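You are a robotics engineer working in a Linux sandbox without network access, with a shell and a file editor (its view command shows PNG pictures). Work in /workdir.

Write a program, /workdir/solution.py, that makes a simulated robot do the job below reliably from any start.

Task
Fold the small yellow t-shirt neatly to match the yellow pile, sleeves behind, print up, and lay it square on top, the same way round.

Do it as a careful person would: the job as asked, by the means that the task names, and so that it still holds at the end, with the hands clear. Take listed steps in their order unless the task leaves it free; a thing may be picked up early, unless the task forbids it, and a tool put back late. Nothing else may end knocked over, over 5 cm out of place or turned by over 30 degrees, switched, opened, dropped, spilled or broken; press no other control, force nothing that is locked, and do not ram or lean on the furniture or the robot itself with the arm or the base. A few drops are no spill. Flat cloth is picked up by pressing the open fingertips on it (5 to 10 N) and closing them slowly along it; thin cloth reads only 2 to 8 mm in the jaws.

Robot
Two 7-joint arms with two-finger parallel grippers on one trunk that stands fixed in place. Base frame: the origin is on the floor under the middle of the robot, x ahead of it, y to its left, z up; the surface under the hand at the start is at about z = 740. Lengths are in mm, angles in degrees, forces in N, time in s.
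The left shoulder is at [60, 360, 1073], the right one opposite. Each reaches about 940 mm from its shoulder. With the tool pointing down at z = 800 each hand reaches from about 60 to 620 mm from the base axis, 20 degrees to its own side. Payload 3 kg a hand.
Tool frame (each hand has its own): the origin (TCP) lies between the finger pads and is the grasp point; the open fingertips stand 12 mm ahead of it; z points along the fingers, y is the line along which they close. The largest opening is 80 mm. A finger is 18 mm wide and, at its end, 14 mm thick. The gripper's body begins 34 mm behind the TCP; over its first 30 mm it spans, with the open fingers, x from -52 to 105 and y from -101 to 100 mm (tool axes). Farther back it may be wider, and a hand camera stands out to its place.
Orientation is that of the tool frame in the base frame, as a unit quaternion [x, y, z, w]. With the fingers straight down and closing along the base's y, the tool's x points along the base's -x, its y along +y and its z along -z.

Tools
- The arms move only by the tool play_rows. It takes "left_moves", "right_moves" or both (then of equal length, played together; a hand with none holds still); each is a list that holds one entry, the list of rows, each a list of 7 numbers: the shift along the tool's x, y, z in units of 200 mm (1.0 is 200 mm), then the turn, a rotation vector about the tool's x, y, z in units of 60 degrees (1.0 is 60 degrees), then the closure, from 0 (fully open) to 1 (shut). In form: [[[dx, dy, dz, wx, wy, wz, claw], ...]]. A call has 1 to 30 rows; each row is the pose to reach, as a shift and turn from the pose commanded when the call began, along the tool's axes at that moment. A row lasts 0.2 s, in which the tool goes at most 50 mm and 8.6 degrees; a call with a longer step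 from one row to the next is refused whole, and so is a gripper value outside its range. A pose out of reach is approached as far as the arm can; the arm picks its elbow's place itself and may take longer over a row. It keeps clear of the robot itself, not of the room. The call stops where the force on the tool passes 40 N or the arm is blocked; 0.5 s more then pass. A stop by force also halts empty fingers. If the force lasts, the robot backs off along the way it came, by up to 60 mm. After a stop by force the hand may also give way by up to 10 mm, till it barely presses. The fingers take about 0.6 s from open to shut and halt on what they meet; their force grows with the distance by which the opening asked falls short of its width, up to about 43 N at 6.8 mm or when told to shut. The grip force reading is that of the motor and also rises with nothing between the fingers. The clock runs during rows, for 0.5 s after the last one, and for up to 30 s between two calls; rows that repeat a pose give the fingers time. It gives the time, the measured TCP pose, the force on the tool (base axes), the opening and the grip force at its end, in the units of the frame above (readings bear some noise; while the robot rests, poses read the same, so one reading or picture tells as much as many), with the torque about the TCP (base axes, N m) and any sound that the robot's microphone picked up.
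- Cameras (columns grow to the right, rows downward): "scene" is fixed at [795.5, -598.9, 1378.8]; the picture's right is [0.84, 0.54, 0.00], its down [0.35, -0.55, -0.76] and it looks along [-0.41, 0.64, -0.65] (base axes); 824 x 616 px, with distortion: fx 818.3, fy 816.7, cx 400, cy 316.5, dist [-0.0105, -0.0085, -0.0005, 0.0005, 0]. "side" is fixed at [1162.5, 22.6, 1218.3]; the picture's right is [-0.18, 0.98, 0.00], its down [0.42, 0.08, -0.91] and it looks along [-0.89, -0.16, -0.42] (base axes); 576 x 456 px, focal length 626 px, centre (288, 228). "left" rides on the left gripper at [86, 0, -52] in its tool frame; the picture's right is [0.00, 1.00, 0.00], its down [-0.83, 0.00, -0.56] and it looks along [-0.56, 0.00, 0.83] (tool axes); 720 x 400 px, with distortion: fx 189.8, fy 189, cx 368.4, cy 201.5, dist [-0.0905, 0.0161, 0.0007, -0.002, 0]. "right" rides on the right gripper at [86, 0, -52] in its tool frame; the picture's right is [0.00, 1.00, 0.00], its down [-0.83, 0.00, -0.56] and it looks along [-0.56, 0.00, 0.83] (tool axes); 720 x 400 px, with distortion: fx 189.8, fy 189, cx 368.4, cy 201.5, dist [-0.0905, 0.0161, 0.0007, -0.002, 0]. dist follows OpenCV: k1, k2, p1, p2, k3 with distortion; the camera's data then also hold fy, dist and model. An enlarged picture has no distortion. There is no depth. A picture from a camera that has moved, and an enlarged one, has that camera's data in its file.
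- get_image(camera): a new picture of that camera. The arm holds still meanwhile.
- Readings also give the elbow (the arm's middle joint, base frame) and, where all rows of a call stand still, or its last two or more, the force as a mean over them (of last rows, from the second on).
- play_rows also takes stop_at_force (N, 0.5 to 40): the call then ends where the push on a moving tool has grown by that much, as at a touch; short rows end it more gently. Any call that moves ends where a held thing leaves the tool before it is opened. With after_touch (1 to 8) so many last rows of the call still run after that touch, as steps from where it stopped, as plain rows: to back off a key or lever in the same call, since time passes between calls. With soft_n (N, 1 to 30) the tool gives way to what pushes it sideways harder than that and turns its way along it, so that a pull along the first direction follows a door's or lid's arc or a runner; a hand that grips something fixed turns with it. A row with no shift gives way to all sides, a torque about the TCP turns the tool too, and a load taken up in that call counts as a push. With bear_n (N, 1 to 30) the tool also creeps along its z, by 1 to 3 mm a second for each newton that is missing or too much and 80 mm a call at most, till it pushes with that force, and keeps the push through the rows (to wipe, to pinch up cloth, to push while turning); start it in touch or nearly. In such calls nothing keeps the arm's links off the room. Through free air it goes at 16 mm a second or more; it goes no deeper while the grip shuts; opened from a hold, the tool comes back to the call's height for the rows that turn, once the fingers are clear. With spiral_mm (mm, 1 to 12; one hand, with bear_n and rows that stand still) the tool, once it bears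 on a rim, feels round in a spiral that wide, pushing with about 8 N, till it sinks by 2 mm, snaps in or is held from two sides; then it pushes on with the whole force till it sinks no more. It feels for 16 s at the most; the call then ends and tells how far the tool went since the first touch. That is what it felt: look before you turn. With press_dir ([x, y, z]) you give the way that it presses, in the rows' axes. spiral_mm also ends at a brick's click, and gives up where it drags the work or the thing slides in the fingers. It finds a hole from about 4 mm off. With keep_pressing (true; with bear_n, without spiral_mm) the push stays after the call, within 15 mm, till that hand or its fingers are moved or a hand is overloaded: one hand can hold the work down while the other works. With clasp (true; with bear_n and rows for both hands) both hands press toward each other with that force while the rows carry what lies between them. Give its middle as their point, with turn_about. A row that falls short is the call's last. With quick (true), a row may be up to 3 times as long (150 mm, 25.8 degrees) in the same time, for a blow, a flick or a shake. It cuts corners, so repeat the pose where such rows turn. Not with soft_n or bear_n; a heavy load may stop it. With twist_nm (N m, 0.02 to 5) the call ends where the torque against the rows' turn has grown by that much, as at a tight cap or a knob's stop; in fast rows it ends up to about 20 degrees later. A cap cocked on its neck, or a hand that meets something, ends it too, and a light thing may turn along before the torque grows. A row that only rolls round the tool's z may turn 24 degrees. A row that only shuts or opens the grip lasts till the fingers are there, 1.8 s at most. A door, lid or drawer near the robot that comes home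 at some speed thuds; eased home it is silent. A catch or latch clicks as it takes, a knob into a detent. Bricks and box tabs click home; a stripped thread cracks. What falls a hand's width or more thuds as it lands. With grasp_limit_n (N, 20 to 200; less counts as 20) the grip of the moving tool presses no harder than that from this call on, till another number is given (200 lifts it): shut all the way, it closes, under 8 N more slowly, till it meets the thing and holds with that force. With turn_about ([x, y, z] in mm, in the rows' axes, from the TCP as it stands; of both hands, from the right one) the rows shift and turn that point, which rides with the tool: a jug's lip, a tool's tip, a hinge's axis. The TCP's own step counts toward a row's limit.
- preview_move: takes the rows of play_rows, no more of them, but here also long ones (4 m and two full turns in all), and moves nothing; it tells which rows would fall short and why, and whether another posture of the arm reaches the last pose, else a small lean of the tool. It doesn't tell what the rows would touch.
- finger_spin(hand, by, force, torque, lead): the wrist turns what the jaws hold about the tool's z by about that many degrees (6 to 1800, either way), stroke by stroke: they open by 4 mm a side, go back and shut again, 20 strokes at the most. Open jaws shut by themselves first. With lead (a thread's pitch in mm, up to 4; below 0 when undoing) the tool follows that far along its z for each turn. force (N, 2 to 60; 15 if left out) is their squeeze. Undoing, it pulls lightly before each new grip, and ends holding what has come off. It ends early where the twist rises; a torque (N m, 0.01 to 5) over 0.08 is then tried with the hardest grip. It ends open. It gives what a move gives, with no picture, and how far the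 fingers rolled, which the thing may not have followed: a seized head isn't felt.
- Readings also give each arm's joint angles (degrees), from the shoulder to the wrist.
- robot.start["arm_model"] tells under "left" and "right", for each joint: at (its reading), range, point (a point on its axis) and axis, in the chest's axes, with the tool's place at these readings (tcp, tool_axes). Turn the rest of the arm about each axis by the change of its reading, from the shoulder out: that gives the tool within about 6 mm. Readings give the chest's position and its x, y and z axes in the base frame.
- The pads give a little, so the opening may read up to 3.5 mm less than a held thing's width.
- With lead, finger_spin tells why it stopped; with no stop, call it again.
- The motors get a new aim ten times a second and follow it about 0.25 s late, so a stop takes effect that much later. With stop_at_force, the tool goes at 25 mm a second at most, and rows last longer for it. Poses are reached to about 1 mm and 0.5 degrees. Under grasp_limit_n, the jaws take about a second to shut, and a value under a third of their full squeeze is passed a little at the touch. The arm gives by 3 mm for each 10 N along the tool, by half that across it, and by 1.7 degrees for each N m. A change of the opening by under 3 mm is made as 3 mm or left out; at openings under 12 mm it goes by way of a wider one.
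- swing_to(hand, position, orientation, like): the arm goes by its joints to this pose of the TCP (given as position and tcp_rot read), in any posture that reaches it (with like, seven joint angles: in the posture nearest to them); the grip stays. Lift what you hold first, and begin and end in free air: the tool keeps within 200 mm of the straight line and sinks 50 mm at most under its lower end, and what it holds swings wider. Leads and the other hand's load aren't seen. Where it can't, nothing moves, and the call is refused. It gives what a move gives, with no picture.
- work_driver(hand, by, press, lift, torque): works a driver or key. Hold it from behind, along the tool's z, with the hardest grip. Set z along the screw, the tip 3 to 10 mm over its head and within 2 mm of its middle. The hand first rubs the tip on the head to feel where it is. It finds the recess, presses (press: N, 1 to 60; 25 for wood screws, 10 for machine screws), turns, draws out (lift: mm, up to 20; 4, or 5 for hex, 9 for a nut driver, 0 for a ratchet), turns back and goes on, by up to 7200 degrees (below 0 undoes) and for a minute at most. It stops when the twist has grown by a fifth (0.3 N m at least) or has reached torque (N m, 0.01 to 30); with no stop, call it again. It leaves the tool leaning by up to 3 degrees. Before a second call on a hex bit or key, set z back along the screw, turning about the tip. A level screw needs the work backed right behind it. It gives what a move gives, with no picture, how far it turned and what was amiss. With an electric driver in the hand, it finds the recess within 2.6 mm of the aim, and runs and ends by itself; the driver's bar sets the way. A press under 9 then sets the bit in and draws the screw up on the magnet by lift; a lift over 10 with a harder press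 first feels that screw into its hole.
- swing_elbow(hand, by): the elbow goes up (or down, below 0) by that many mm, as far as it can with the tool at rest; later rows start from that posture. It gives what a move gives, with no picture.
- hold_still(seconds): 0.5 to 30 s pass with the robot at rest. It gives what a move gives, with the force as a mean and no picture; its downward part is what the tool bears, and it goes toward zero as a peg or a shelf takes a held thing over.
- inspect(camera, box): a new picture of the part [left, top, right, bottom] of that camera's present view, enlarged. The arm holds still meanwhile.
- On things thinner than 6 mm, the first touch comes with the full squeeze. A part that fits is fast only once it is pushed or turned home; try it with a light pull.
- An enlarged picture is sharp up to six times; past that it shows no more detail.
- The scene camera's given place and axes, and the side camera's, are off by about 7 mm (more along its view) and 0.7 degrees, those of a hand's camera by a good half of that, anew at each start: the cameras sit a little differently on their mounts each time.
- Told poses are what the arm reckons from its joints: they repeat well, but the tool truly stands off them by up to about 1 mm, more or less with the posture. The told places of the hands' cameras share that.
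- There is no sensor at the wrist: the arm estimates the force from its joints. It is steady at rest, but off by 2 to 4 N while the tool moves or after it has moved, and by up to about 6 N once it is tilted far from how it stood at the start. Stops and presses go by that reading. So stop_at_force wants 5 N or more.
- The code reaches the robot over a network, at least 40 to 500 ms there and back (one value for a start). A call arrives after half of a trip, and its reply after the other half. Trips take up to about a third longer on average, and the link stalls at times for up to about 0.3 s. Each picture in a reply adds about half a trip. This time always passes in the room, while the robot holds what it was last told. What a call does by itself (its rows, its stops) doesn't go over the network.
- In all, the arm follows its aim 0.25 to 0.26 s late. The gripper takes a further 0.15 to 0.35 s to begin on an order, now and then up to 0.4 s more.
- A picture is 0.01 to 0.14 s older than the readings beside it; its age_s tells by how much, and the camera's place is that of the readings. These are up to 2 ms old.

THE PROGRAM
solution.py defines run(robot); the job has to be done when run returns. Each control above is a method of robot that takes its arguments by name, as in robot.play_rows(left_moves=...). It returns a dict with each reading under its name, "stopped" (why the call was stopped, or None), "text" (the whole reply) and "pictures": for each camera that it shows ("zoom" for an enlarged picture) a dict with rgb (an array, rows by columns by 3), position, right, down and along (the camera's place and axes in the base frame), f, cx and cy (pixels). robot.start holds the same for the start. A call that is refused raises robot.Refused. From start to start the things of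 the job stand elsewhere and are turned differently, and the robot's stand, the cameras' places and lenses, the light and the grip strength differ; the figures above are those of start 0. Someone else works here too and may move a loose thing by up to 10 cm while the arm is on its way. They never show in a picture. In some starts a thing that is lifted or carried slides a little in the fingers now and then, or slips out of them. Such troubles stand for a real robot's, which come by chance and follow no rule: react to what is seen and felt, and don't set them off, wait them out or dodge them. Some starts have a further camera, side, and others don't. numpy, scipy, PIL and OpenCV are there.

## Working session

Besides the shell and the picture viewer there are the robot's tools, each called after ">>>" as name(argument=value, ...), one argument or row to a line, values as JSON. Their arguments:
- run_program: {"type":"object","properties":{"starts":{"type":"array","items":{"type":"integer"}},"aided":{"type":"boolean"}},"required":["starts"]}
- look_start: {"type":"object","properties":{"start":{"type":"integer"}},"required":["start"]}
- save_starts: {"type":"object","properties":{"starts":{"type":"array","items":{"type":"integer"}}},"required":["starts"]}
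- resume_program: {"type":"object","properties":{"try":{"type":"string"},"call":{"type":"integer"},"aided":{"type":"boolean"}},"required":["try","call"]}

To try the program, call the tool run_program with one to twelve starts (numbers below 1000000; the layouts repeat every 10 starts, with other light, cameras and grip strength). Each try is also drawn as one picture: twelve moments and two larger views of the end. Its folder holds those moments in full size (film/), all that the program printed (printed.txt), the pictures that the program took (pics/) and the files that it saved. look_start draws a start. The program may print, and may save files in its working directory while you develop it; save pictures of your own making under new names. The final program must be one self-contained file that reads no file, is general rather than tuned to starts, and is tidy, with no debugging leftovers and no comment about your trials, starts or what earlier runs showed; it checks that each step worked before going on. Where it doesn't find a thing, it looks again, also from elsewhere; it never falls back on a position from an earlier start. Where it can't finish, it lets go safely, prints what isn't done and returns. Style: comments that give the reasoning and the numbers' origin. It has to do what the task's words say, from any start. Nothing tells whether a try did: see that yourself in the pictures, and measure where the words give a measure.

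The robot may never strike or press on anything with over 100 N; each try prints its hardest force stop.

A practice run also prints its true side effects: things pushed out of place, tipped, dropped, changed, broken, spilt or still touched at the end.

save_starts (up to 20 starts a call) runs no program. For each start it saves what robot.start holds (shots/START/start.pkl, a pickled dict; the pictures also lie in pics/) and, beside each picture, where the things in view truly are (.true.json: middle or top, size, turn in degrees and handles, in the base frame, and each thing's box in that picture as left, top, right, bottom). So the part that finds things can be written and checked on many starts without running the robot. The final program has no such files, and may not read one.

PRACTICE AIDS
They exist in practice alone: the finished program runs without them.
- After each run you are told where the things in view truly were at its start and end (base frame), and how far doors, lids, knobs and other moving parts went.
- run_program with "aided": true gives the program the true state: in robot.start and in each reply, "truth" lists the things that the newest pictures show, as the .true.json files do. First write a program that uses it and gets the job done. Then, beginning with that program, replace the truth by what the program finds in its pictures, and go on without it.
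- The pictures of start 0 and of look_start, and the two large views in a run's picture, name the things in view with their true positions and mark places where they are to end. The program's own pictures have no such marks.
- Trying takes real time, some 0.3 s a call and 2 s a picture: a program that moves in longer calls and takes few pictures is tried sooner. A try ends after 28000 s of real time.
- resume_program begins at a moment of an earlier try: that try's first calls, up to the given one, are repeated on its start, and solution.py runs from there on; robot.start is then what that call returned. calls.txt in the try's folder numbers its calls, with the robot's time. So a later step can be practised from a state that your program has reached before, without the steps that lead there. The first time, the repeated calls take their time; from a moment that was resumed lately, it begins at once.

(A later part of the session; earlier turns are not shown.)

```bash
            for hand in [hand for hand in self.holding if not self.has_cloth(hand)]:
                self.holding.discard(hand)
                trouble = f'the cloth slipped out of the {hand} hand'
            if trouble:
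                raise Mishap(trouble)

    def carry(self, stops, speeds=(48,), apart=0):
        """Move both hands with the cloth between them; they turn with the line that joins them.

        A stop is (left place, right place, height, lean, gap).  `apart` leans the wrists
        away from each other.
        """
        middle, half = (self.place('left') + self.place('right')) / 2, (self.place('left') - self.place('right')) / 2
        height, yaw = self.height('left'), {hand: self.yaw(hand) for hand in HANDS}
        ways, legs = {hand: [] for hand in HANDS}, []
        for k, (left, right, new_height, lean, gap) in enumerate(stops):
            ratio = (left - right) / 2 / half
            # Short chords, so that the span hardly changes while the pair turns.
            count = int(abs(deg(ratio)) / 20) + 1
            for remaining in range(count, 0, -1):
                middle += ((left + right) / 2 - middle) / remaining
                height += (new_height - height) / remaining
                half *= ratio ** (1 / count)
                legs.append(speeds[min(k, len(speeds) - 1)])
                for hand in HANDS:
                    yaw[hand] += deg(ratio) / count
                    ways[hand].append(to(middle + SIDE[hand] * half, height, yaw[hand],
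                                         lean - apart * SIDE[hand] * unit(half), gap))
        self.move(legs, **ways)

    def stance(self, hand, place, closing, slack=0, turn=0, lean=0):
        """Yaw and lean for a pinch that closes within `slack` degrees of a direction.

        Both fingertips must touch, so the hand leans about the closing line only: by 18
        degrees with the camera going down, by 35 with it going up.  `turn` is still to come.
        """
        off, flip, pitch = np.meshgrid(np.linspace(-slack, slack, 9), 180 * np.arange(-2, 4), np.arange(-18, 36))
        yaws = deg(closing) - 90 + flip + off
        leans = -pitch * cis(yaws)
        cost = (6 * np.maximum(overstretch(hand, place, 13, leans), 0) + np.abs(leans - lean) + np.abs(off)
                + 0.15 * np.abs(yaws - self.yaw(hand)) + 9 * np.abs(allowed_yaw(hand, place, yaws) - yaws)
                + np.abs(allowed_yaw(hand, place, yaws + turn) - yaws - turn))
        return place, yaws.flat[cost.argmin()], leans.flat[cost.argmin()]

    def pinch(self, stances, gap, floor=0):
        """Press the open fingertips on the cloth with about 7 N, shut them and lift a little."""
        for _ in range(2):
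            # The fingertips stand 12 ahead of the TCP and are 18 wide.
            touch = {hand: floor + 1 + 12 * cis(abs(lean)).real + 9 * cis(abs(lean)).imag
                     for hand, (_, _, lean) in stances.items()}
            # At 12 mm a row an unseen thing under the fingers is met with less than 100 N.
            self.move((48, 40, 12, 8), **{
                hand: [to(place, touch[hand] + 110, yaw, lean, gap)] + [to(height=touch[hand] + h) for h in (44, 8, 0)]
                for hand, (place, yaw, lean) in stances.items()})
            # The arm gives by 0.3 mm for each N.
            level = {hand: self.height(hand) + np.clip(0.3 * (self.reading[hand + '_wrist_force'][2] - 7), -1.5, 8)
                     for hand in stances}
            self.move((16,), **{hand: [to(height=level[hand]), to(gap=0), to(height=level[hand] + 15)] for hand in stances})
            self.holding |= {hand for hand in stances if self.has_cloth(hand)}
            stances = {hand: stance for hand, stance in stances.items() if hand not in self.holding}
            if not stances:
                return
            log('EMPTY', stances)  #D
        raise Mishap('the fingers closed on nothing')

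    def rise(self, hand):
        """Way point that clears the things on the table before the hand travels."""
        return to(height=max(self.height(hand), 150))

    def picture(self, hand, places, height):
        """An enlarged picture of these places; the box comes from the camera's stated lens."""
        away = np.asarray(places) - self.place(hand)
        rays = np.column_stack([away.real, away.imag, np.full(len(away), height - self.height(hand))])
        rays = (rays @ self.axes[hand] - CAMERA_AT) @ CAMERA_AXES.T
        rays = rays[:, :2] / np.maximum(rays[:, 2:], 30)
        r2 = np.minimum((rays ** 2).sum(1, keepdims=True), 6)
        pixels = [368, 201] + 190 * rays * (1 - 0.09 * r2 + 0.016 * r2 ** 2)
        box = [*np.clip(pixels.min(0), 0, [680, 360]), *np.clip(pixels.max(0), 40, [720, 400])]
        reply = self.robot.inspect(camera=hand, box=[int(v) for v in box])
        self.truth = ([t for t in reply.get('truth') or [] if 'small' in t['name']] or [None])[0]  #D
        if self.truth: log('   truth', {k: v for k, v in self.truth.items() if k in ('own_corners', 'neck', 'lies_open', 'top_z')})  #D
        return reply['pictures']['zoom']


# ---------------------------------------------------------------------------- seeing

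class Top:
    """A hand camera's picture laid out on a level plane, as seen from straight above."""

    def __init__(self, picture, middle, half, height=4, mm=1.5):
        self.picture, self.height, self.mm, self.corner = picture, height, mm, middle + half * (1 + 1j)
        ticks = mm * np.arange(int(2 * half / mm))
        self.places = self.corner - ticks[:, None] - 1j * ticks
        self.camera, self.camera_height = complex(*picture['position'][:2]), picture['position'][2] - TABLE
        away = self.places - self.camera
        rays = np.dstack([away.real, away.imag, np.full(away.shape, height - self.camera_height)])
        depth = np.maximum(rays @ picture['along'], 1)
        x, y = rays @ picture['right'] / depth, rays @ picture['down'] / depth
        r2 = np.minimum(x * x + y * y, 7)
        k1, k2 = (0, 0) if picture.get('dist') is None else picture['dist'][:2]
        scale = 1 + k1 * r2 + k2 * r2 ** 2
        column = picture['cx'] + picture['f'] * x * scale - 0.5
        row = picture['cy'] + picture.get('fy', picture['f']) * y * scale - 0.5
        rows, columns = picture['rgb'].shape[:2]
        own_hand = (y > 0.58) | ((y > 0.2) & (np.abs(x) > 0.25) & (np.abs(x) < 0.45 + 1.3 * (y - 0.2)))
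        self.seen = (r2 < 6) & ~own_hand & (column > 0) & (column < columns - 1) & (row > 0) & (row < rows - 1)
        rgb = cv2.remap(picture['rgb'], column.astype(np.float32), row.astype(np.float32), cv2.INTER_LINEAR)
        self.draw = rgb.copy()  #D
        self.rgb = cv2.GaussianBlur(rgb.astype(np.float32), (0, 0), 0.8)
        # Colours as shares of the brightness, which shade leaves alone.  The shirt's yellow
        # reads about 0.28 and wood 0.13; the print's red reads about 0.35.
        r, g, b = np.moveaxis(self.rgb / (self.rgb.sum(2, keepdims=True) + 20), 2, 0)
        self.red = (r - g > 0.2) & (g > b)
        self.yellow = (np.minimum(r, g) - b > 0.19) | self.red

    def index(self, places):
        offset = (self.corner - np.asarray(places)) / self.mm
        return np.array([offset.real, offset.imag])

    def read(self, field, places):
        places = np.asarray(places)
        return ndimage.map_coordinates(np.asarray(field, np.float32), self.index(places.ravel()),
                                       order=1, mode='nearest').reshape(places.shape)

    def outside(self, mask):
        """Distance from a region, below zero within it."""
        return self.mm * (ndimage.distance_transform_edt(~mask) - ndimage.distance_transform_edt(mask))

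    def filled(self, corners):
        mask = np.zeros(self.places.shape, np.uint8)
        return cv2.fillPoly(mask, [self.index(corners)[::-1].T.round().astype(np.int32)], 1) > 0

    def blobs(self, mask, least):
        """The connected parts of a region that are larger than `least` mm2, largest first."""
        labels, _ = ndimage.label(mask)
        areas = np.bincount(labels.ravel())[1:] * self.mm ** 2
        return [labels == k + 1 for k in np.argsort(-areas) if areas[k] > least]

    def cloth(self, without=False):
        """The largest piece of yellow cloth with its print, or None."""
        blobs = self.blobs(ndimage.binary_opening(self.yellow & ~np.asarray(without)), 5000)
        return ndimage.binary_fill_holes(blobs[0]) if blobs else None

    def bands(self, within=True):
        """The print's red lines, each as a frame whose v runs along the lettering."""
        frames = []
        for blob in self.blobs(ndimage.binary_closing(self.red & within, iterations=int(6 / self.mm) + 1), 700):
            spots = self.places[blob]
            spread = ((spots - spots.mean()) ** 2).mean()
            frames.append(Frame(spots.mean(), 1j * unit(np.sqrt(spread))))
        return frames

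    def fit(self, mask, corners, guesses):
        """Lay an outline on a region; gives its frame and its points' mean miss."""
        outside, points = self.outside(mask).astype(np.float32), along_outline(corners, 8)

        def misses(q):
            return self.read(outside, complex(q[0], q[1]) + cis(q[2]) * points)

        def slopes(q):
            return np.column_stack([misses(q + step / 2) - misses(q - step / 2) for step in np.eye(3)])

        best = min((least_squares(misses, [f.origin.real, f.origin.imag, deg(f.axis)], slopes, loss='soft_l1',
                                  f_scale=4, x_scale=[4, 4, 1], max_nfev=30) for f in guesses), key=lambda r: r.cost)
        return Frame(complex(*best.x[:2]), cis(best.x[2])), np.abs(best.fun).mean()
    def px(self, p): return tuple(int(round(v)) for v in self.index(p)[::-1])  #D
    def mark(self, p, col=(255, 0, 255), r=3): cv2.circle(self.draw, self.px(p), r, col, -1)  #D
    def poly(self, P, col=(255, 0, 255)): [cv2.line(self.draw, self.px(a), self.px(b), col, 1) for a, b in zip(P, np.roll(P, -1))]  #D
    def text(self, s, k=0): cv2.putText(self.draw, s, (4, len(self.draw) - 8 - 18 * k), 0, .55, (255, 255, 255), 2)  #D


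def tip(spots, score):
    """The outermost of a cloth's spots by some score, and the direction from it into the cloth."""
    end = spots[np.argmax(score)]
    return end, unit(spots[np.abs(spots - end) < 45].mean() - end)


def edges(local, u):
    """Where a cloth, given by its spots in a frame, ends to both sides at one u."""
    across = local.imag[np.abs(local.real - u) < 8]
    if len(across) < 20:
        raise Mishap('the shirt is not where it was laid')
    return np.percentile(across, [0.5, 99.5])


def folded_shirt(top):
    """Find a folded shirt by its red line and its outline; gives its frame and the misfit."""
    cloth, found = ndimage.binary_fill_holes(top.yellow), [(None, np.inf)]
    for band in top.bands():
        # The print lies toward the fold, which tells the collar's end from the other.
        guesses = [Frame(band.origin - PILE_BAND * axis, axis) for axis in (band.axis, -band.axis)]
        for frame, miss in (top.fit(cloth, FOLDED, [guess]) for guess in guesses):
            found.append((frame, miss + 0.2 * abs(frame(PILE_BAND) - band.origin)))
    return min(found, key=lambda f: f[1])


# ---------------------------------------------------------------------------- planning

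def wall(excess, scale):
    """A cost that is 1 at a limit and grows e-fold with each `scale` past it."""
    return np.exp(np.minimum(excess / scale, 40))


def carry_cost(hand, place, height):
    # The reach with as much lean as the height allows, less 20 mm.
    radius, limit = np.abs(place - SHOULDER[hand]), np.interp(height, [15, 100, 330, 560], [810, 855, 900, 860])
    return wall(radius - limit, 12) + wall(300 - radius, 15)


def clash_cost(left, right):
    """Seen from above, each wrist has to stay 160 from the other arm, on its own side of it."""
    wrists = {hand: p + 88 * unit(SHOULDER[hand] - p) for hand, p in zip(HANDS, (left, right))}
    gaps = []
    for hand in HANDS:
        local = (wrists[hand] - wrists[OTHER[hand]]) / unit(wrists[OTHER[hand]] - SHOULDER[OTHER[hand]])
        gaps.append(np.where(local.real > 0, np.abs(local), SIDE[hand] * local.imag))
    return wall(178 - np.minimum(*gaps), 11)


class Room:
    """A map of the table and of what stands on it, and what it costs to use its places."""

    def __init__(self, tops, pile, pile_height):
        self.map = tops[0]
        bare = np.any([self.bare_table(top, pile) for top in tops], axis=0)
        shirt = np.any([top.yellow for top in tops], axis=0)
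        surface = self.map.blobs(ndimage.binary_opening(bare, iterations=2), 0)[0]
        spots = np.append(self.map.places[surface], pile(FOLDED))
        hull = cv2.convexHull(np.float32(np.column_stack([spots.real, spots.imag])))[:, 0]
        table = self.map.filled(hull @ [1, 1j])
        # A thing is what no picture shows as bare table, save the shirts and their shadows.
        things = table & np.any([top.seen for top in tops], axis=0) & ~bare
        things = ndimage.binary_opening(things & (self.map.outside(shirt) > 25), iterations=2)
        self.to_edge, self.to_things = -self.map.outside(table), self.map.outside(things)
        self.put_pile(pile, pile_height)

    @staticmethod
    def bare_table(top, pile):
        """What has the colour that prevails round the pile, at 0.55 to 1.35 times its brightness."""
        colour = np.median(top.rgb[top.seen & ~top.yellow & (np.abs(top.places - pile(-100 - 200j)) < 260)], axis=0)
        ratio = np.log((top.rgb + 5) / (colour + 5))
        return top.seen & (np.ptp(ratio, axis=2) < 0.09) & (ratio.mean(2) > -0.6) & (ratio.mean(2) < 0.3)

    def put_pile(self, pile, height):
        self.pile, self.pile_height = pile, height
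        to_pile = self.map.outside(self.map.filled(pile(FOLDED * 1.06)))
        # Cloth may at need hang over the edge or touch the pile, but must keep off other things.
        self.for_cloth = sum(weight * np.logaddexp(0, (margin - distance) / 12) for distance, margin, weight in
                             ((self.to_edge, 5, 3), (to_pile, 10, 4), (self.to_things, 20, 10)))
        # Fingers reach 45 from the TCP; the hand's body clears the pile, but not taller things.
        self.for_hand = (wall(35 - self.to_edge, 15) + wall(50 - to_pile, 12) + 0.5 / (1 + wall(to_pile - 100, 15))
                         + wall(85 - self.to_things, 18))

    def cloth_cost(self, places):
        return np.mean([self.map.read(self.for_cloth, p) for p in places], axis=0)

    def low_cost(self, place):
        return self.map.read(self.for_hand, place)

    def pinch_cost(self, hand, place, closing=None):
        """A hand can lean out to reach 70 farther, but only about the line along which it closes."""
        away = place - SHOULDER[hand]
        share = 0.7 if closing is None else np.abs((unit(away) / closing).imag)
        return wall(np.abs(away) - 770 - 65 * share, 12) + wall(320 - np.abs(away), 15) + self.low_cost(place)

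    def pair_cost(self, left, right, closing=None):
        return self.pinch_cost('left', left, closing) + self.pinch_cost('right', right, closing) + clash_cost(left, right)

    def cheapest(self, cost):
        """The place and direction with the least cost: a coarse search, then a fine one round it."""
        grid = self.map.places[::5, ::5][self.to_edge[::5, ::5] > -60]
        places, directions = grid[np.abs(grid - 60) < 950], cis(np.arange(0, 360, 10))
        for _ in range(2):
            places, directions = (a.ravel() for a in np.meshgrid(places, directions))
            costs = cost(places, directions)
            place, direction = places[costs.argmin()], directions[costs.argmin()]
            ticks = np.arange(-30, 31, 6)
            places, directions = place + ticks[:, None] + 1j * ticks, direction * cis(np.arange(-10, 11, 2))
        return float(costs.min()), place, direction

    def plan_trail(self, hand, start):
        """Where one hand ends trailing the shirt, and which way, for the other to take its tail."""
        def cost(end, way):
            total = carry_cost(hand, end - 480 * way, 520) + carry_cost(hand, end, 90)
            total += np.minimum(self.low_cost(end - 30 * way), 2) + 0.001 * np.abs(end - 480 * way - start)
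            total += self.cloth_cost([end - way * (back + side) for back in (80, 200, 320, 460) for side in (50j, -50j)])
            for tail in (end - 340 * way, end - 440 * way):
                total += 0.5 * self.pinch_cost(OTHER[hand], tail) + 0.5 * clash_cost(*(end, tail)[::SIDE[hand]])
            return total
        return self.cheapest(cost)

    def plan_lay(self, span, shape, sequel):
        """Where two hands end laying down a hanging shape, and how far they travel for it.

        The shape counts from the middle between the hands, to the left and (imaginary) down.
        `sequel` gives the cost of what comes next, from a function that places the shape's
        points on the table.  Where the arms can't reach far enough the travel is cut short,
        which leaves the far end crumpled.
        """
        depth, plans = shape.imag.max(), []
        for side, cut in ((1, 0), (-1, 0), (1, 70), (-1, 70), (1, 140), (-1, 140)):
            if plans and min(plans)[0] < cut / 35:
                break
            travel = depth + 30 - cut

            def cost(middle, leftward):
                def put(z):
                    return middle + leftward * (z.real + 1j * side * min(z.imag, travel))
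                total = cut / 35 + self.cloth_cost([put(z) for z in shape]) + sequel(put)
                for back, height in ((0, 30), (travel, depth), (travel, min(depth, travel))):
                    left, right = put(span / 2 + 1j * back), put(-span / 2 + 1j * back)
                    total += (carry_cost('left', left, height) + carry_cost('right', right, height)
                              + clash_cost(left, right)) * (0.5 if back else 1)
                return total + self.low_cost(put(span / 2 + 0j)) + self.low_cost(put(-span / 2 + 0j))

            total, middle, leftward = self.cheapest(cost)
            plans.append((total, len(plans), middle, leftward, 1j * side * leftward, travel))
        total, _, *plan = min(plans)
        return (total, *plan)

    def plan_drape(self, span, collar_hand, side):
        """Where the hands drape the shirt into a strip which they can then take across its middle.

        Gives the middle of the strip's far crease and the direction from the right hand to the
        left; the strip lies to the `side` of that direction.
        """
        def cost(middle, leftward):
            across, to_collar = 1j * side * leftward, SIDE[collar_hand] * leftward
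            strip = [middle + to_collar * u + across * s for u in (-205, -100, 0, 100, 215) for s in (0, 90, 180)]
            total = 2 * self.cloth_cost(strip)
            for s, height in ((150, 340), (-105, 140), (175, 38)):
                left, right = middle + across * s + span / 2 * leftward, middle + across * s - span / 2 * leftward
                total += carry_cost('left', left, height) + carry_cost('right', right, height) + clash_cost(left, right)
            total += self.low_cost(left) + self.low_cost(right)
            return total + self.waist_cost(middle + 90 * across + 70j * to_collar, middle + 90 * across - 70j * to_collar)
        return self.cheapest(cost)

    def waist_cost(self, left, right):
        """Two hands close together lean 14 degrees apart, which sets each wrist 50 farther out."""
        leftward = unit(left - right)
        return (clash_cost(left + 50 * leftward, right - 50 * leftward) + self.low_cost(left) + self.low_cost(right)
                + wall(overstretch('left', left, 15, -14 * leftward) + 8, 12)
                + wall(overstretch('right', right, 15, 14 * leftward) + 8, 12))


# ---------------------------------------------------------------------------- the job

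class Job:
    def __init__(self, robot):
        self.robot, self.arms = robot, Arms(robot)
        self.room = self.shirt = None

    # -- looking

    def snap(self, hand, target, half, height=4):
        picture = self.arms.picture(hand, target + half * cis(np.arange(0, 360, 30)), height)
        top = Top(picture, target, half + 60, height, 1.5 if half > 200 else 1)
        if self.arms.truth: [top.mark(complex(*c[:2]), col) for c, col in zip(self.arms.truth['own_corners'] + [self.arms.truth['neck']], [(255, 0, 0)] * 2 + [(0, 0, 255)] * 2 + [(0, 255, 0)])]  #D
        return top

    def look(self, target, half, camera_height, height=4, hand=None):
        """Look with the nearer hand, while the other one keeps out of the picture."""
        hand = hand or min(HANDS, key=lambda h: abs(target - SHOULDER[h]))
        self.arms.move(**{hand: [self.arms.rise(hand), viewing(hand, target, camera_height)],
                          OTHER[hand]: [self.arms.rise(OTHER[hand]), parked(OTHER[hand])]})
        return self.snap(hand, target, half, height)

    def pile_in(self, top, margin):
        """The part of a view that the pile covers, from its foot to its top."""
        rise = (self.room.pile_height - top.height) / (top.camera_height - top.height)
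        covered = False
        for places in (top.places, top.places + rise * (top.camera - top.places)):
            local = self.room.pile.local(places)
            covered |= (np.abs(local.real) < PILE_LENGTH / 2 + margin) & (np.abs(local.imag) < PILE_WIDTH / 2 + margin)
        return covered

    def shirt_in(self, top):
        cloth = top.cloth(without=self.pile_in(top, 20))
        if cloth is None:
            save('lost', top.draw)  #D
            raise Mishap('the shirt is not where it was expected')
        self.shirt = top.places[cloth].mean()
        return cloth

    def find_pile(self, near):
        """Look straight down on the pile.  The height at which its outline fits is its height."""
        picture = self.look(near, 190, 400, 2 * LAYER).picture
        tops = [Top(picture, near, 250, layers * LAYER, 2) for layers in range(1, 6)]
        (pile, miss), top = min(((folded_shirt(top), top) for top in tops), key=lambda f: f[0][1])
        log('pile', *((pile.origin, deg(pile.axis)) if pile else ()), miss, top.height)  #D
        if pile: top.poly(pile(FOLDED)); save('pile', top.draw)  #D
        if miss > 8:
            raise Mishap('the pile is not to be seen')
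        return pile, top.height

    def survey(self, shift):
        """Map the table from both hands' cameras, and find the pile and the shirt."""
        arms, pictures = self.arms, []
        for target in (480, 760):
            arms.move(**{hand: [arms.rise(hand), viewing(hand, target + shift + 250j * SIDE[hand], 520)] for hand in HANDS})
            pictures += [self.robot.get_image(camera=hand)['pictures'][hand] for hand in HANDS]
        pile, miss = min((folded_shirt(Top(p, 550, 600, 2 * LAYER, 2.5)) for p in pictures), key=lambda f: f[1])
        log('survey', miss)  #D
        if miss > 14:
            if self.room is None:
                raise Mishap('the pile is not to be seen')
            pile, height = self.room.pile, self.room.pile_height
        else:
            pile, height = self.find_pile(pile.origin)
        self.room = Room([Top(p, 650 + 150j, 850, 0, 5) for p in pictures], pile, height)
        m = self.room.map; m.draw[self.room.to_things < 0] = (255, 0, 0); m.draw[abs(self.room.to_edge) < 6] = (0, 255, 0); m.poly(pile(FOLDED)); save('room', m.draw)  #D
        found = []
        for top in (Top(p, 600, 700, 30, 4) for p in pictures):
            cloth = top.cloth(without=self.pile_in(top, 20) | (self.room.map.read(self.room.to_edge, top.places) < -100))
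            if cloth is not None:
                found.append(top.places[cloth].mean())
        self.shirt = complex(np.median(np.real(found)), np.median(np.imag(found))) if found else pile.origin

    # -- opening the shirt out

    def take_heap(self):
        """Take a little cloth from the top of the heap, which stands about 100 high."""
        top = self.look(self.shirt, 220, 420, 60)
        cloth = self.shirt_in(top)
        place = top.places.flat[top.outside(cloth).argmin()]
        top.mark(place); save('heap', top.draw)  #D
        hand = min(HANDS, key=lambda h: abs(place - SHOULDER[h]))
        _, yaw, lean = self.arms.stance(hand, place, 1j * unit(place - SHOULDER[hand]))
        self.arms.move((48, 25), **{hand: [to(place, 150, yaw, lean, 56), to(height=70), to(gap=0), to(height=95)],
                                    OTHER[hand]: [parked(OTHER[hand])]})
        if self.arms.has_cloth(hand):
            self.arms.holding.add(hand)

    def take_corner(self, top, cloth):
        """Take the shirt at the corner that sticks out most, of those that a hand can pinch."""
        spots = top.places[cloth][::5]
        hand, cost = min(((hand, self.room.pinch_cost(hand, spots) - np.abs(spots - spots.mean()) / 25) for hand in HANDS),
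                         key=lambda option: option[1].min())
        end, inward = tip(spots, -cost)
        if self.room.pinch_cost(hand, end + 22 * inward) > 3 * FEASIBLE:
            raise Mishap('no hand can pinch the shirt where it lies')
        log('corner', hand, end)  #D
        self.arms.move(**{OTHER[hand]: [self.arms.rise(OTHER[hand]), parked(OTHER[hand])]})
        self.arms.pinch({hand: self.arms.stance(hand, end + 22 * inward, inward, 45)}, 60)

    def trail(self, hand):
        """Let the shirt hang from one hand, trail it onto the table and give a view of its tail."""
        arms, other = self.arms, OTHER[hand]
        cost, end, way = self.room.plan_trail(hand, self.shirt)
        log('trail', hand, cost, end, deg(way))  #D
        start = end - 480 * way
        # Jaws that close along the way leave the cloth free to lie down on either face.
        yaw = arms.stance(hand, (start + end) / 2, way)[1]
        yaw = min((yaw - 180, yaw, yaw + 180), key=lambda y: abs(y - deg(end - SHOULDER[hand])))
        over = arms.place(hand) + 0.6 * (self.shirt - arms.place(hand))
        over = SHOULDER[hand] + unit(over - SHOULDER[hand]) * min(abs(over - SHOULDER[hand]), 830)
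        target = end - 340 * way
        arms.move((48, 48, 48, 48, 44), **{
            hand: [to(), to(arms.place(hand) + 0.3 * (over - arms.place(hand)), max(arms.height(hand), 200)),
                   to(over, 560, (yaw + arms.yaw(hand)) / 2, 0), to(start, 530, yaw), to(end - 70 * way, 90), to(end)],
            other: [to(gap=80), arms.rise(other), parked(other), to(), viewing(other, target - 100 * way, 480),
                    viewing(other, target - 40 * way, 480)]})
        return self.snap(other, target, 260)

    def take_ends(self, hand):
        """Hand the shirt on from tail to tail, until the hands hold its longest stretch."""
        arms = self.arms
        for turn in range(5):
            top = self.trail(hand)
            spots = top.places[self.shirt_in(top)]
            end, inward = tip(spots, np.abs(spots - arms.place(hand)))
            length = abs(end - arms.place(hand))
            log('TAIL', turn, length); top.mark(end); top.text('%.0f' % length); save('tail', top.draw)  #D
            if self.room.pinch_cost(OTHER[hand], end + 22 * inward) > 3 * FEASIBLE:
                raise Mishap('the tail lies out of reach')
            self.shirt = (end + arms.place(hand)) / 2
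            hand = OTHER[hand]
            arms.pinch({hand: arms.stance(hand, end + 22 * inward, inward, 45)}, 60)
            # From a sleeve to the far hem corner is 500, from the collar to the hem 460 at most;
            # the grip and the rise to the hand use up about 40.
            if length > 440:
                break
        return length

    def lay(self, span, shape, sequel):
        """Lift the shirt by both hands and lay it down, the hands sinking as fast as they travel."""
        arms, depth = self.arms, shape.imag.max()
        cost, middle, leftward, back, travel = self.room.plan_lay(span, shape, sequel)
        log('lay', cost, middle, deg(leftward), deg(back), travel)  #D

        def stop(behind, height, lean=0, gap=0):
            place = middle + behind * back
            return place + span / 2 * leftward, place - span / 2 * leftward, height, lean, gap

        held = (arms.place('left') + arms.place('right')) / 2
        over = held + 0.3 * (middle + travel * back - held)
        half = unit(unit(arms.place('left') - arms.place('right')) + leftward) * span / 2
        stops = [(over + half, over - half, 0.6 * depth + 40, 0, 0), stop(travel, depth + 60),
                 stop(travel, min(depth + 10, travel)), stop(70, 65, 10 * back), stop(0, 28, 20 * back),
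                 stop(0, 28, 20 * back, 56), stop(-20, 34, 20 * back, 56), stop(-20, 150, 0, 56)]
        arms.carry(stops, (48, 48, 25, 34, 25, 25, 25, 48))
        self.shirt = middle + 0.45 * min(depth, travel) * back
        return middle, leftward, back

    def lay_by_ends(self, length):
        """Laid by its longest stretch, the shirt shows a corner 300 deep.  That corner and the
        nearer end are a sleeve and the hem corner under it; take these two."""
        room, span = self.room, 0.96 * min(length, 460)

        def either_way(a, b):
            return np.minimum(room.pair_cost(a, b), room.pair_cost(b, a))

        def sequel(put):
            costs = [either_way(put(s * 100 + 280j), put(s * (span / 2 - 10) + 0j)) for s in (1, -1)]
            return np.minimum(*costs) + 0.4 * np.minimum(np.maximum(*costs), FEASIBLE)

        shape = np.array([span / 2, 0, -span / 2, 160 + 150j, 150j, -160 + 150j, 100 + 305j, -100 + 305j])
        middle, leftward, back = self.lay(span, shape, sequel)
        top = self.look(middle + 140 * back, 300, 500)
        cloth = self.shirt_in(top)
        spots = top.places[cloth]
        apex, apex_in = tip(spots, dot(spots, back))
        outward = leftward * np.sign(dot(apex - middle, leftward))
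        end, end_in = tip(spots, dot(spots, outward) - 0.7 * np.abs(dot(spots - middle, back)))
        grips = [(apex + 22 * apex_in, apex_in), (end + 22 * end_in, end_in)]
        apex_hand = min(HANDS, key=lambda h: room.pair_cost(*(grips[0][0], grips[1][0])[::SIDE[h]]))
        cost = float(either_way(grips[0][0], grips[1][0]))
        log('DIAG depth', dot(apex - middle, back), 'along', dot(apex - middle, leftward), 'apart', abs(apex - end), 'cost', cost, apex_hand); top.mark(apex); top.mark(end); top.text('d%.0f a%.0f c%.1f' % (dot(apex - middle, back), abs(apex - end), cost)); save('diag', top.draw)  #D
        if dot(apex - middle, back) < 200 or cost > 2 * FEASIBLE:
            self.take_corner(top, cloth & (np.abs(top.places - apex) < 200))
            return None
        self.pinch_pair(dict(zip((apex_hand, OTHER[apex_hand]), grips)), 60, 30)
        return apex_hand

    def pinch_pair(self, grips, gap, slack=0):
        """Pinch with both hands; grips gives each one's place and the line along which it closes."""
        line = grips['left'][0] - grips['right'][0]
        turn = deg(1j / line)
        self.arms.pinch({hand: self.arms.stance(hand, *grips[hand], slack, turn, -8 * SIDE[hand] * unit(line))
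                         for hand in HANDS}, gap)

    def lay_by_side(self, sleeve_hand):
        """Hung by a sleeve's tip and the hem corner under it, the whole shirt unfurls."""
        sleeve, hem = SLEEVE_TIP + 8 - 18j, HEM_CORNER - 16 - 14j
        span = min(abs(sleeve - hem), abs(self.arms.place('left') - self.arms.place('right')) + 40)

        def hanging(z):
            z = (z - (sleeve + hem) / 2) / unit(sleeve - hem)
            return SIDE[sleeve_hand] * z.real + 1j * z.imag

        def sequel(put):
            near, far = (self.room.pair_cost(*[put(hanging(u + 88j * s)) for u in (60, 345)][::SIDE[sleeve_hand]])
                         for s in (1, -1))
            return 0.5 * near + 0.2 * np.minimum(far, FEASIBLE)

        return self.lay(span, hanging(np.append(FLAT, [200, 275 + 150j, 275 - 150j, 402])), sequel)[2]

    # -- folding

    def fold_sides(self, back):
        """Look at the laid shirt and take it by a crease, if it lies flat enough, else by a side.

        Gives the hand at the collar's end and the side to which the shirt's back looks.
        """
        room = self.room
        for attempt in range(4):
            top = self.look(self.shirt, 320, 520)
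            cloth = self.shirt_in(top)
            spots = top.places[cloth]
            frame, miss = top.fit(cloth, FLAT, [Frame(spots.mean() - 185 * axis, axis) for axis in cis(np.arange(0, 360, 30))])
            outline = top.filled(frame(FLAT))
            overlap = (outline & cloth).sum() / (outline | cloth).sum()
            outside = top.outside(cloth)
            neck = np.abs(top.read(outside, frame(mirrored([2 + 15j, -3 + 56j, 8 + 90j])))).mean()
            bands = [band for band in top.bands(cloth) if abs(band.origin - frame(BAND)) < 45]
            local = frame.local(spots)
            smooth = int(np.sign(dot(1j * frame.axis, back)))
            sides = {}
            for side in (smooth, -smooth):
                own = local if side > 0 else np.conj(local)
                corners = [own[np.argmax(dot(own, way) - 3 * np.maximum(np.abs(own - corner) - 70, 0))]
                           for corner, way in ((SLEEVE_TIP, unit(-0.3 + 1j)), (CUFF_END, unit(1.5 + 1j)), (HEM_CORNER, unit(1 + 1j)))]
                errors = np.abs(np.array(corners) - [SLEEVE_TIP, CUFF_END, HEM_CORNER])
                sides[side] = corners, max(errors[0], errors[2])
                log('  side', side, np.array(corners), errors)  #D
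            log('FLAT', frame.origin, deg(frame.axis), 'miss', miss, 'iou', overlap, 'neck', neck, 'up', len(bands), 'smooth', smooth); top.poly(frame(FLAT)); top.text('iou%.2f n%.0f e%.0f/%.0f' % (overlap, neck, sides[smooth][1], sides[-smooth][1]))  #D

            def put(z, side):
                return frame(z if side > 0 else np.conj(z))

            def pair(a, b, side):
                a, b = put(a, side), put(b, side)
                return min((float(room.pair_cost(*(a, b)[::SIDE[hand]], 1j * frame.axis)), hand) for hand in HANDS)

            options = []
            flat = overlap > 0.85 and neck < 9 and min(error for _, error in sides.values()) < 40
            for side, ((sleeve, cuff, hem), error) in sides.items():
                curled = 0 if side == smooth else 3
                if flat and bands:
                    cost, hand = pair(60 + 88j, 345 + 80j, side)
                    options.append((cost + curled, 'crease', side, hand))
                if flat and not bands and error < 60:
                    cost, hand = pair((sleeve + cuff) / 2, hem, side)
                    options.append((cost + 2 * curled, 'flap', side, hand))
                if overlap > 0.68 and error < 70 and attempt < 3:
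                    cost, hand = pair(sleeve - 18j, hem - 14j, side)
                    options.append((cost + curled + 8, 'lay', side, hand))
            log('  options', options)  #D
            if not options or min(options)[0] > 8 + 2 * FEASIBLE:
                save('flat', top.draw)  #D
                self.take_corner(top, cloth)
                return None
            _, action, side, hand = min(options)
            top.text('%s %d %s' % (action, side, hand), 1)  #D
            sleeve, cuff, hem = sides[side][0]
            across = 1j * side * frame.axis
            if action == 'lay':
                save('flat', top.draw)  #D
                self.pinch_pair({hand: (put(sleeve + 8 - 18j, side), across),
                                 OTHER[hand]: (put(hem - 16 - 14j, side), across)}, 56, 25)
                back = self.lay_by_side(hand)
                continue
            # The smooth edge tells where the middle is at the hem, the print where it is at the chest.
            low, high = edges(local, 345)
            hem_middle = high - 150 if smooth > 0 else low + 150
            if action == 'crease':
                chest_middle = frame.local(bands[0].origin).imag
                places = [frame(60 + 1j * (0.6 * chest_middle + side * 90)), frame(345 + 1j * (hem_middle + side * 82))]
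                [top.mark(p) for p in places]; save('flat', top.draw)  #D
                self.pinch_pair({hand: (places[0], across), OTHER[hand]: (places[1], across)}, 50)
                return hand, across
            save('flat', top.draw)  #D
            # Mirror cuff and hem corner about the crease.  The pinch uses up cloth, which pulls
            # the crease about 12 farther in.
            cuff, hem = (sleeve + cuff) / 2 - 12j, hem - 16 - 10j
            self.turn_flap({hand: (put(cuff, side), put(cuff.real + 1j * (2 * 101 - cuff.imag), side)),
                            OTHER[hand]: (put(hem, side), put(hem.real - 4 + 1j * (2 * (side * hem_middle + 88) - hem.imag), side))}, across)
            top = self.look(frame(200), 280, 460)
            local = frame.local(top.places[self.shirt_in(top)])
            places = [frame(u + 1j * edges(local, u)[max(side, 0)]) - 6 * across for u in (60, 345)]
            log('FLAP', [side * frame.local(p).imag + 6 for p in places], 'hem middle', side * hem_middle); top.poly(frame(FLAT)); [top.mark(p) for p in places]; save('flap', top.draw)  #D
            self.pinch_pair({hand: (places[0], across), OTHER[hand]: (places[1], across)}, 50)
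            return hand, -across
        return None

    def turn_flap(self, moves, across):
        """Turn a side over like a page.  The arc is flattened so that it doesn't drag the body."""
        self.pinch_pair({hand: (start, across) for hand, (start, _) in moves.items()}, 42)
        ways = {}
        for hand, (start, end) in moves.items():
            arc = cis(np.arange(30, 181, 30))
            ways[hand] = [to(start + (end - start) * (1 - a.real) / 2, 24 - 4 * a.real + 0.31 * abs(end - start) * a.imag) for a in arc]
            ways[hand] += [to(gap=40), to(end - 25 * across), to(end - 30 * across, 150)]
        self.arms.move((25,) * 8 + (48,), **ways)

    def drape(self, collar_hand, behind, widths):
        """Lay the free side down, then go back over it with the held crease, so that the print is up.

        `behind` is where the shirt's back will look as it hangs; widths are the strip's at the
        collar's hand and at the hem's.  Gives the strip's frame.
        """
        arms = self.arms
        left, right = arms.place('left'), arms.place('right')
        side, span = np.sign(dot(behind, 1j * (left - right))), abs(left - right)
        cost, middle, leftward = self.room.plan_drape(span, collar_hand, side)
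        log('drape', cost, middle, deg(leftward), side, collar_hand)  #D
        across = 1j * side * leftward
        extra = dict(zip((collar_hand, OTHER[collar_hand]), np.array(widths) - 180))

        def stop(s, height, share=0, lean=0, gap=0):
            return (*(middle + SIDE[hand] * span / 2 * leftward + (s + share * extra[hand]) * across for hand in HANDS),
                    height, -lean * across, gap)

        over = (left + right) / 2 + 0.4 * (self.shirt - (left + right) / 2)
        half = unit(3 * unit(left - right) + leftward) * span / 2
        # The free side is 240 deep at the hem and 335 at the sleeve.  It lands on the way out and
        # is drawn straight; on the way back the hands keep just slack enough not to drag it.
        arms.carry([(over + half, over - half, 260, 0, 0), stop(170, 390), stop(120, 300), stop(-105, 140), stop(0, 165),
                    stop(90, 100, 0.5, 10), stop(125, 48, 1, 12), stop(155, 38, 1, 20), stop(155, 38, 1, 20, 40),
                    stop(195, 38, 1, 20, 40), stop(195, 150, 1, 0, 40)], (45, 40) + (30,) * 8 + (48,))
        self.shirt, to_collar = middle + 90 * across, SIDE[collar_hand] * leftward
        return Frame(self.shirt + (span / 2 + 60) * to_collar, -to_collar), across

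    def measure_strip(self, planned):
        """The strip's frame (from its print), its edges along its length, and its print's slant."""
        top = self.look(planned(200), 250, 430, 10)
        cloth = self.shirt_in(top)
        spots, bands = top.places[cloth], top.bands(cloth)
        if not bands:
            save('strip', top.draw)  #D
            raise Mishap('the print is not up')
        local = planned.local(spots)
        us = np.arange(60, 340, 20)
        slope = np.polyfit(us, [edges(local, u).mean() for u in us], 1)[0]
        axis = planned.axis * unit(1 + 1j * slope)
        frame = Frame(bands[0].origin - BAND * axis, axis)
        local = frame.local(spots)
        sides = np.array([edges(local, u) for u in (35, 80, 130, 200, 280, 370)])
        slant = deg((bands[0].axis / axis) ** 2) / 2
        ends = np.percentile(local.real, [0.1, 99.9])
        log('STRIP', frame.origin, deg(axis), 'planned', planned.origin, deg(planned.axis), 'slant', slant, 'ends', ends, 'sides', sides.T.round().tolist(), 'width', np.diff(sides).T); top.poly(frame(mirrored([-13 + 90j, 402 + 90j]))); top.poly(planned(mirrored([-13 + 90j, 402 + 90j])), (0, 255, 255)); top.text(str(np.diff(sides).T[0].round())); save('strip', top.draw)  #D
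        return frame, sides, slant, ends

    def stack(self, frame, sides, slant):
        """Take the strip across its middle and trail it onto the pile, hem half under."""
        arms, pile, floor = self.arms, self.room.pile, self.room.pile_height
        # Along the lettering, so that a sheared strip hangs square; 20 in from its edges.
        left, right = (frame(200 + 1j * v * cis(slant)) for v in (sides[3, 0] + 20, sides[3, 1] - 20))
        leftward, half, middle = unit(left - right), abs(left - right) / 2, (left + right) / 2
        log('waist cost', float(self.room.waist_cost(left, right)))  #D
        # The cameras look outward, where there is room for them.
        arms.pinch({hand: (place, 90 + deg(leftward / 1j) - 90 * SIDE[hand], -14 * SIDE[hand] * leftward)
                    for hand, place in zip(HANDS, (left, right))} if False else
                   {hand: (place, deg(leftward / 1j) - 90 * SIDE[hand], -14 * SIDE[hand] * leftward)
                    for hand, place in zip(HANDS, (left, right))}, 50, 2)
        final = -1j * pile.axis

        def stop(u, height, gap=0):
            return pile(u) + half * final, pile(u) - half * final, floor + height, 0, gap

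        turned = half * leftward * (final / leftward) ** 0.25
        arms.carry([(left, right, 110, 0, 0), (middle + turned, middle - turned, floor + 250, 0, 0), stop(-125, 255)], (35,), 14)
        self.film()  #D
        arms.carry([stop(-130, 233), stop(-110, 201), stop(0, 98), stop(82, 38), stop(82, 32), stop(82, 32, 45),
                    stop(102, 32, 45), stop(102, 120, 45)], (22,) * 7 + (40,), 14)
        self.shirt = pile.origin

    def film(self):  #D
        for cam in ('scene', 'side'):  #D
            if cam in self.robot.start.get('pictures', {}): save(cam, self.robot.get_image(camera=cam)['pictures'][cam]['rgb'])  #D

    def check_stack(self):
        pile = self.room.pile
        top = self.look(pile.origin, 190, 420, self.room.pile_height + 18)
        cloth = top.cloth()
        local = pile.local(top.places[cloth])
        box = np.percentile(local.real, [0.1, 99.9]), np.percentile(local.imag, [0.1, 99.9])
        log('END', box, [(pile.local(b.origin), deg((b.axis / pile.axis) ** 2) / 2) for b in top.bands(cloth)]); top.poly(pile(FOLDED)); save('end', top.draw); self.film()  #D
        return True

    # -- the whole

    def attempt(self, first):
        arms = self.arms
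        if not arms.holding:
            self.survey(0)
            if first:
                self.take_heap()
        while arms.reading['t'] < TIME_LIMIT:
            if not arms.holding:
                top = self.look(self.shirt, 320, 520)
                self.take_corner(top, self.shirt_in(top))
            sleeve_hand = self.lay_by_ends(self.take_ends(min(arms.holding)))
            crease = sleeve_hand and self.fold_sides(self.lay_by_side(sleeve_hand))
            if crease:
                planned, across = self.drape(*crease, (184, 164))
                frame, sides, slant, ends = self.measure_strip(planned)
                self.room.put_pile(*self.find_pile(self.room.pile.origin))
                self.stack(frame, sides, slant)
                return self.check_stack()
        return False

    def let_go(self):
        arms = self.arms
        arms.move(**{hand: [to(gap=80), arms.rise(hand), parked(hand)] for hand in HANDS})


def run(robot):
    job, done = Job(robot), False
    for attempt in range(12):
        try:
            done = job.attempt(attempt == 0)
        except Mishap as mishap:
            print('Starting over:', mishap)
            log('MISHAP', mishap)  #D
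        if done or job.arms.reading['t'] > TIME_LIMIT:
            break
    job.let_go()
    print('The shirt lies folded on the pile.' if done else 'Not done: the shirt is not folded and on the pile.')
E
python3 - <<'E'
import re
s=open('/workdir/dev/main.py').read()
s=s.replace("""        arms.pinch({hand: (place, 90 + deg(leftward / 1j) - 90 * SIDE[hand], -14 * SIDE[hand] * leftward)
                    for hand, place in zip(HANDS, (left, right))} if False else
                   {hand: (place,""","""        arms.pinch({hand: (place,""")
open('/workdir/dev/main.py','w').write(s)
E
python3 -c "
import pickle;s=pickle.load(open('/workdir/shots/0/start.pkl','rb'));print(s.keys());print({k:(v if k!='rgb' else v.shape) for k,v in s['pictures']['left'].items()})"; cat runs/009_start40/pics/005_zoom.json; cat runs/009_start40/pics/002_left.json
```

```text
dict_keys(['stopped', 'text', 't', 'left_position', 'left_tcp_rot', 'left_wrist_force', 'left_moment', 'left_width', 'left_grip_force', 'left_joint angles', 'left_elbow', 'right_position', 'right_tcp_rot', 'right_wrist_force', 'right_moment', 'right_width', 'right_grip_force', 'right_joint angles', 'right_elbow', 'chest position', 'chest axes', 'pictures', 'arm_model'])
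{'position': array([ 463.5,  100.8, 1108.2]), 'right': array([2.e-04, 1.e+00, 8.e-04]), 'down': array([ 8.258e-01, -6.000e-04,  5.639e-01]), 'along': array([ 5.639e-01,  5.000e-04, -8.258e-01]), 'f': 189.8, 'cx': 368.4, 'cy': 201.5, 'fy': 189.0, 'dist': array([-0.0905,  0.0161,  0.0007, -0.002 ,  0.    ]), 'model': 'radial', 'age_s': 0.041, 'rgb': (400, 720, 3)}
{"position": [351.6, -171.9, 1100.8], "right": [-0.0024, 1.0, 0.0019], "down": [0.9867, 0.002, 0.1625], "along": [0.1624, 0.0023, -0.9868], "f": 300.9, "cx": 360.1, "cy": 242.5, "age_s": 0.048}{"position": [488.7, 261.4, 1260.4], "right": [0.0033, 1.0, -0.0027], "down": [0.9865, -0.0029, 0.1637], "along": [0.1637, -0.0031, -0.9865], "f": 189.8, "cx": 368.4, "cy": 201.5, "fy": 189.0, "dist": [-0.0905, 0.0161, 0.0007, -0.002, 0], "model": "radial", "age_s": 0.047}
```

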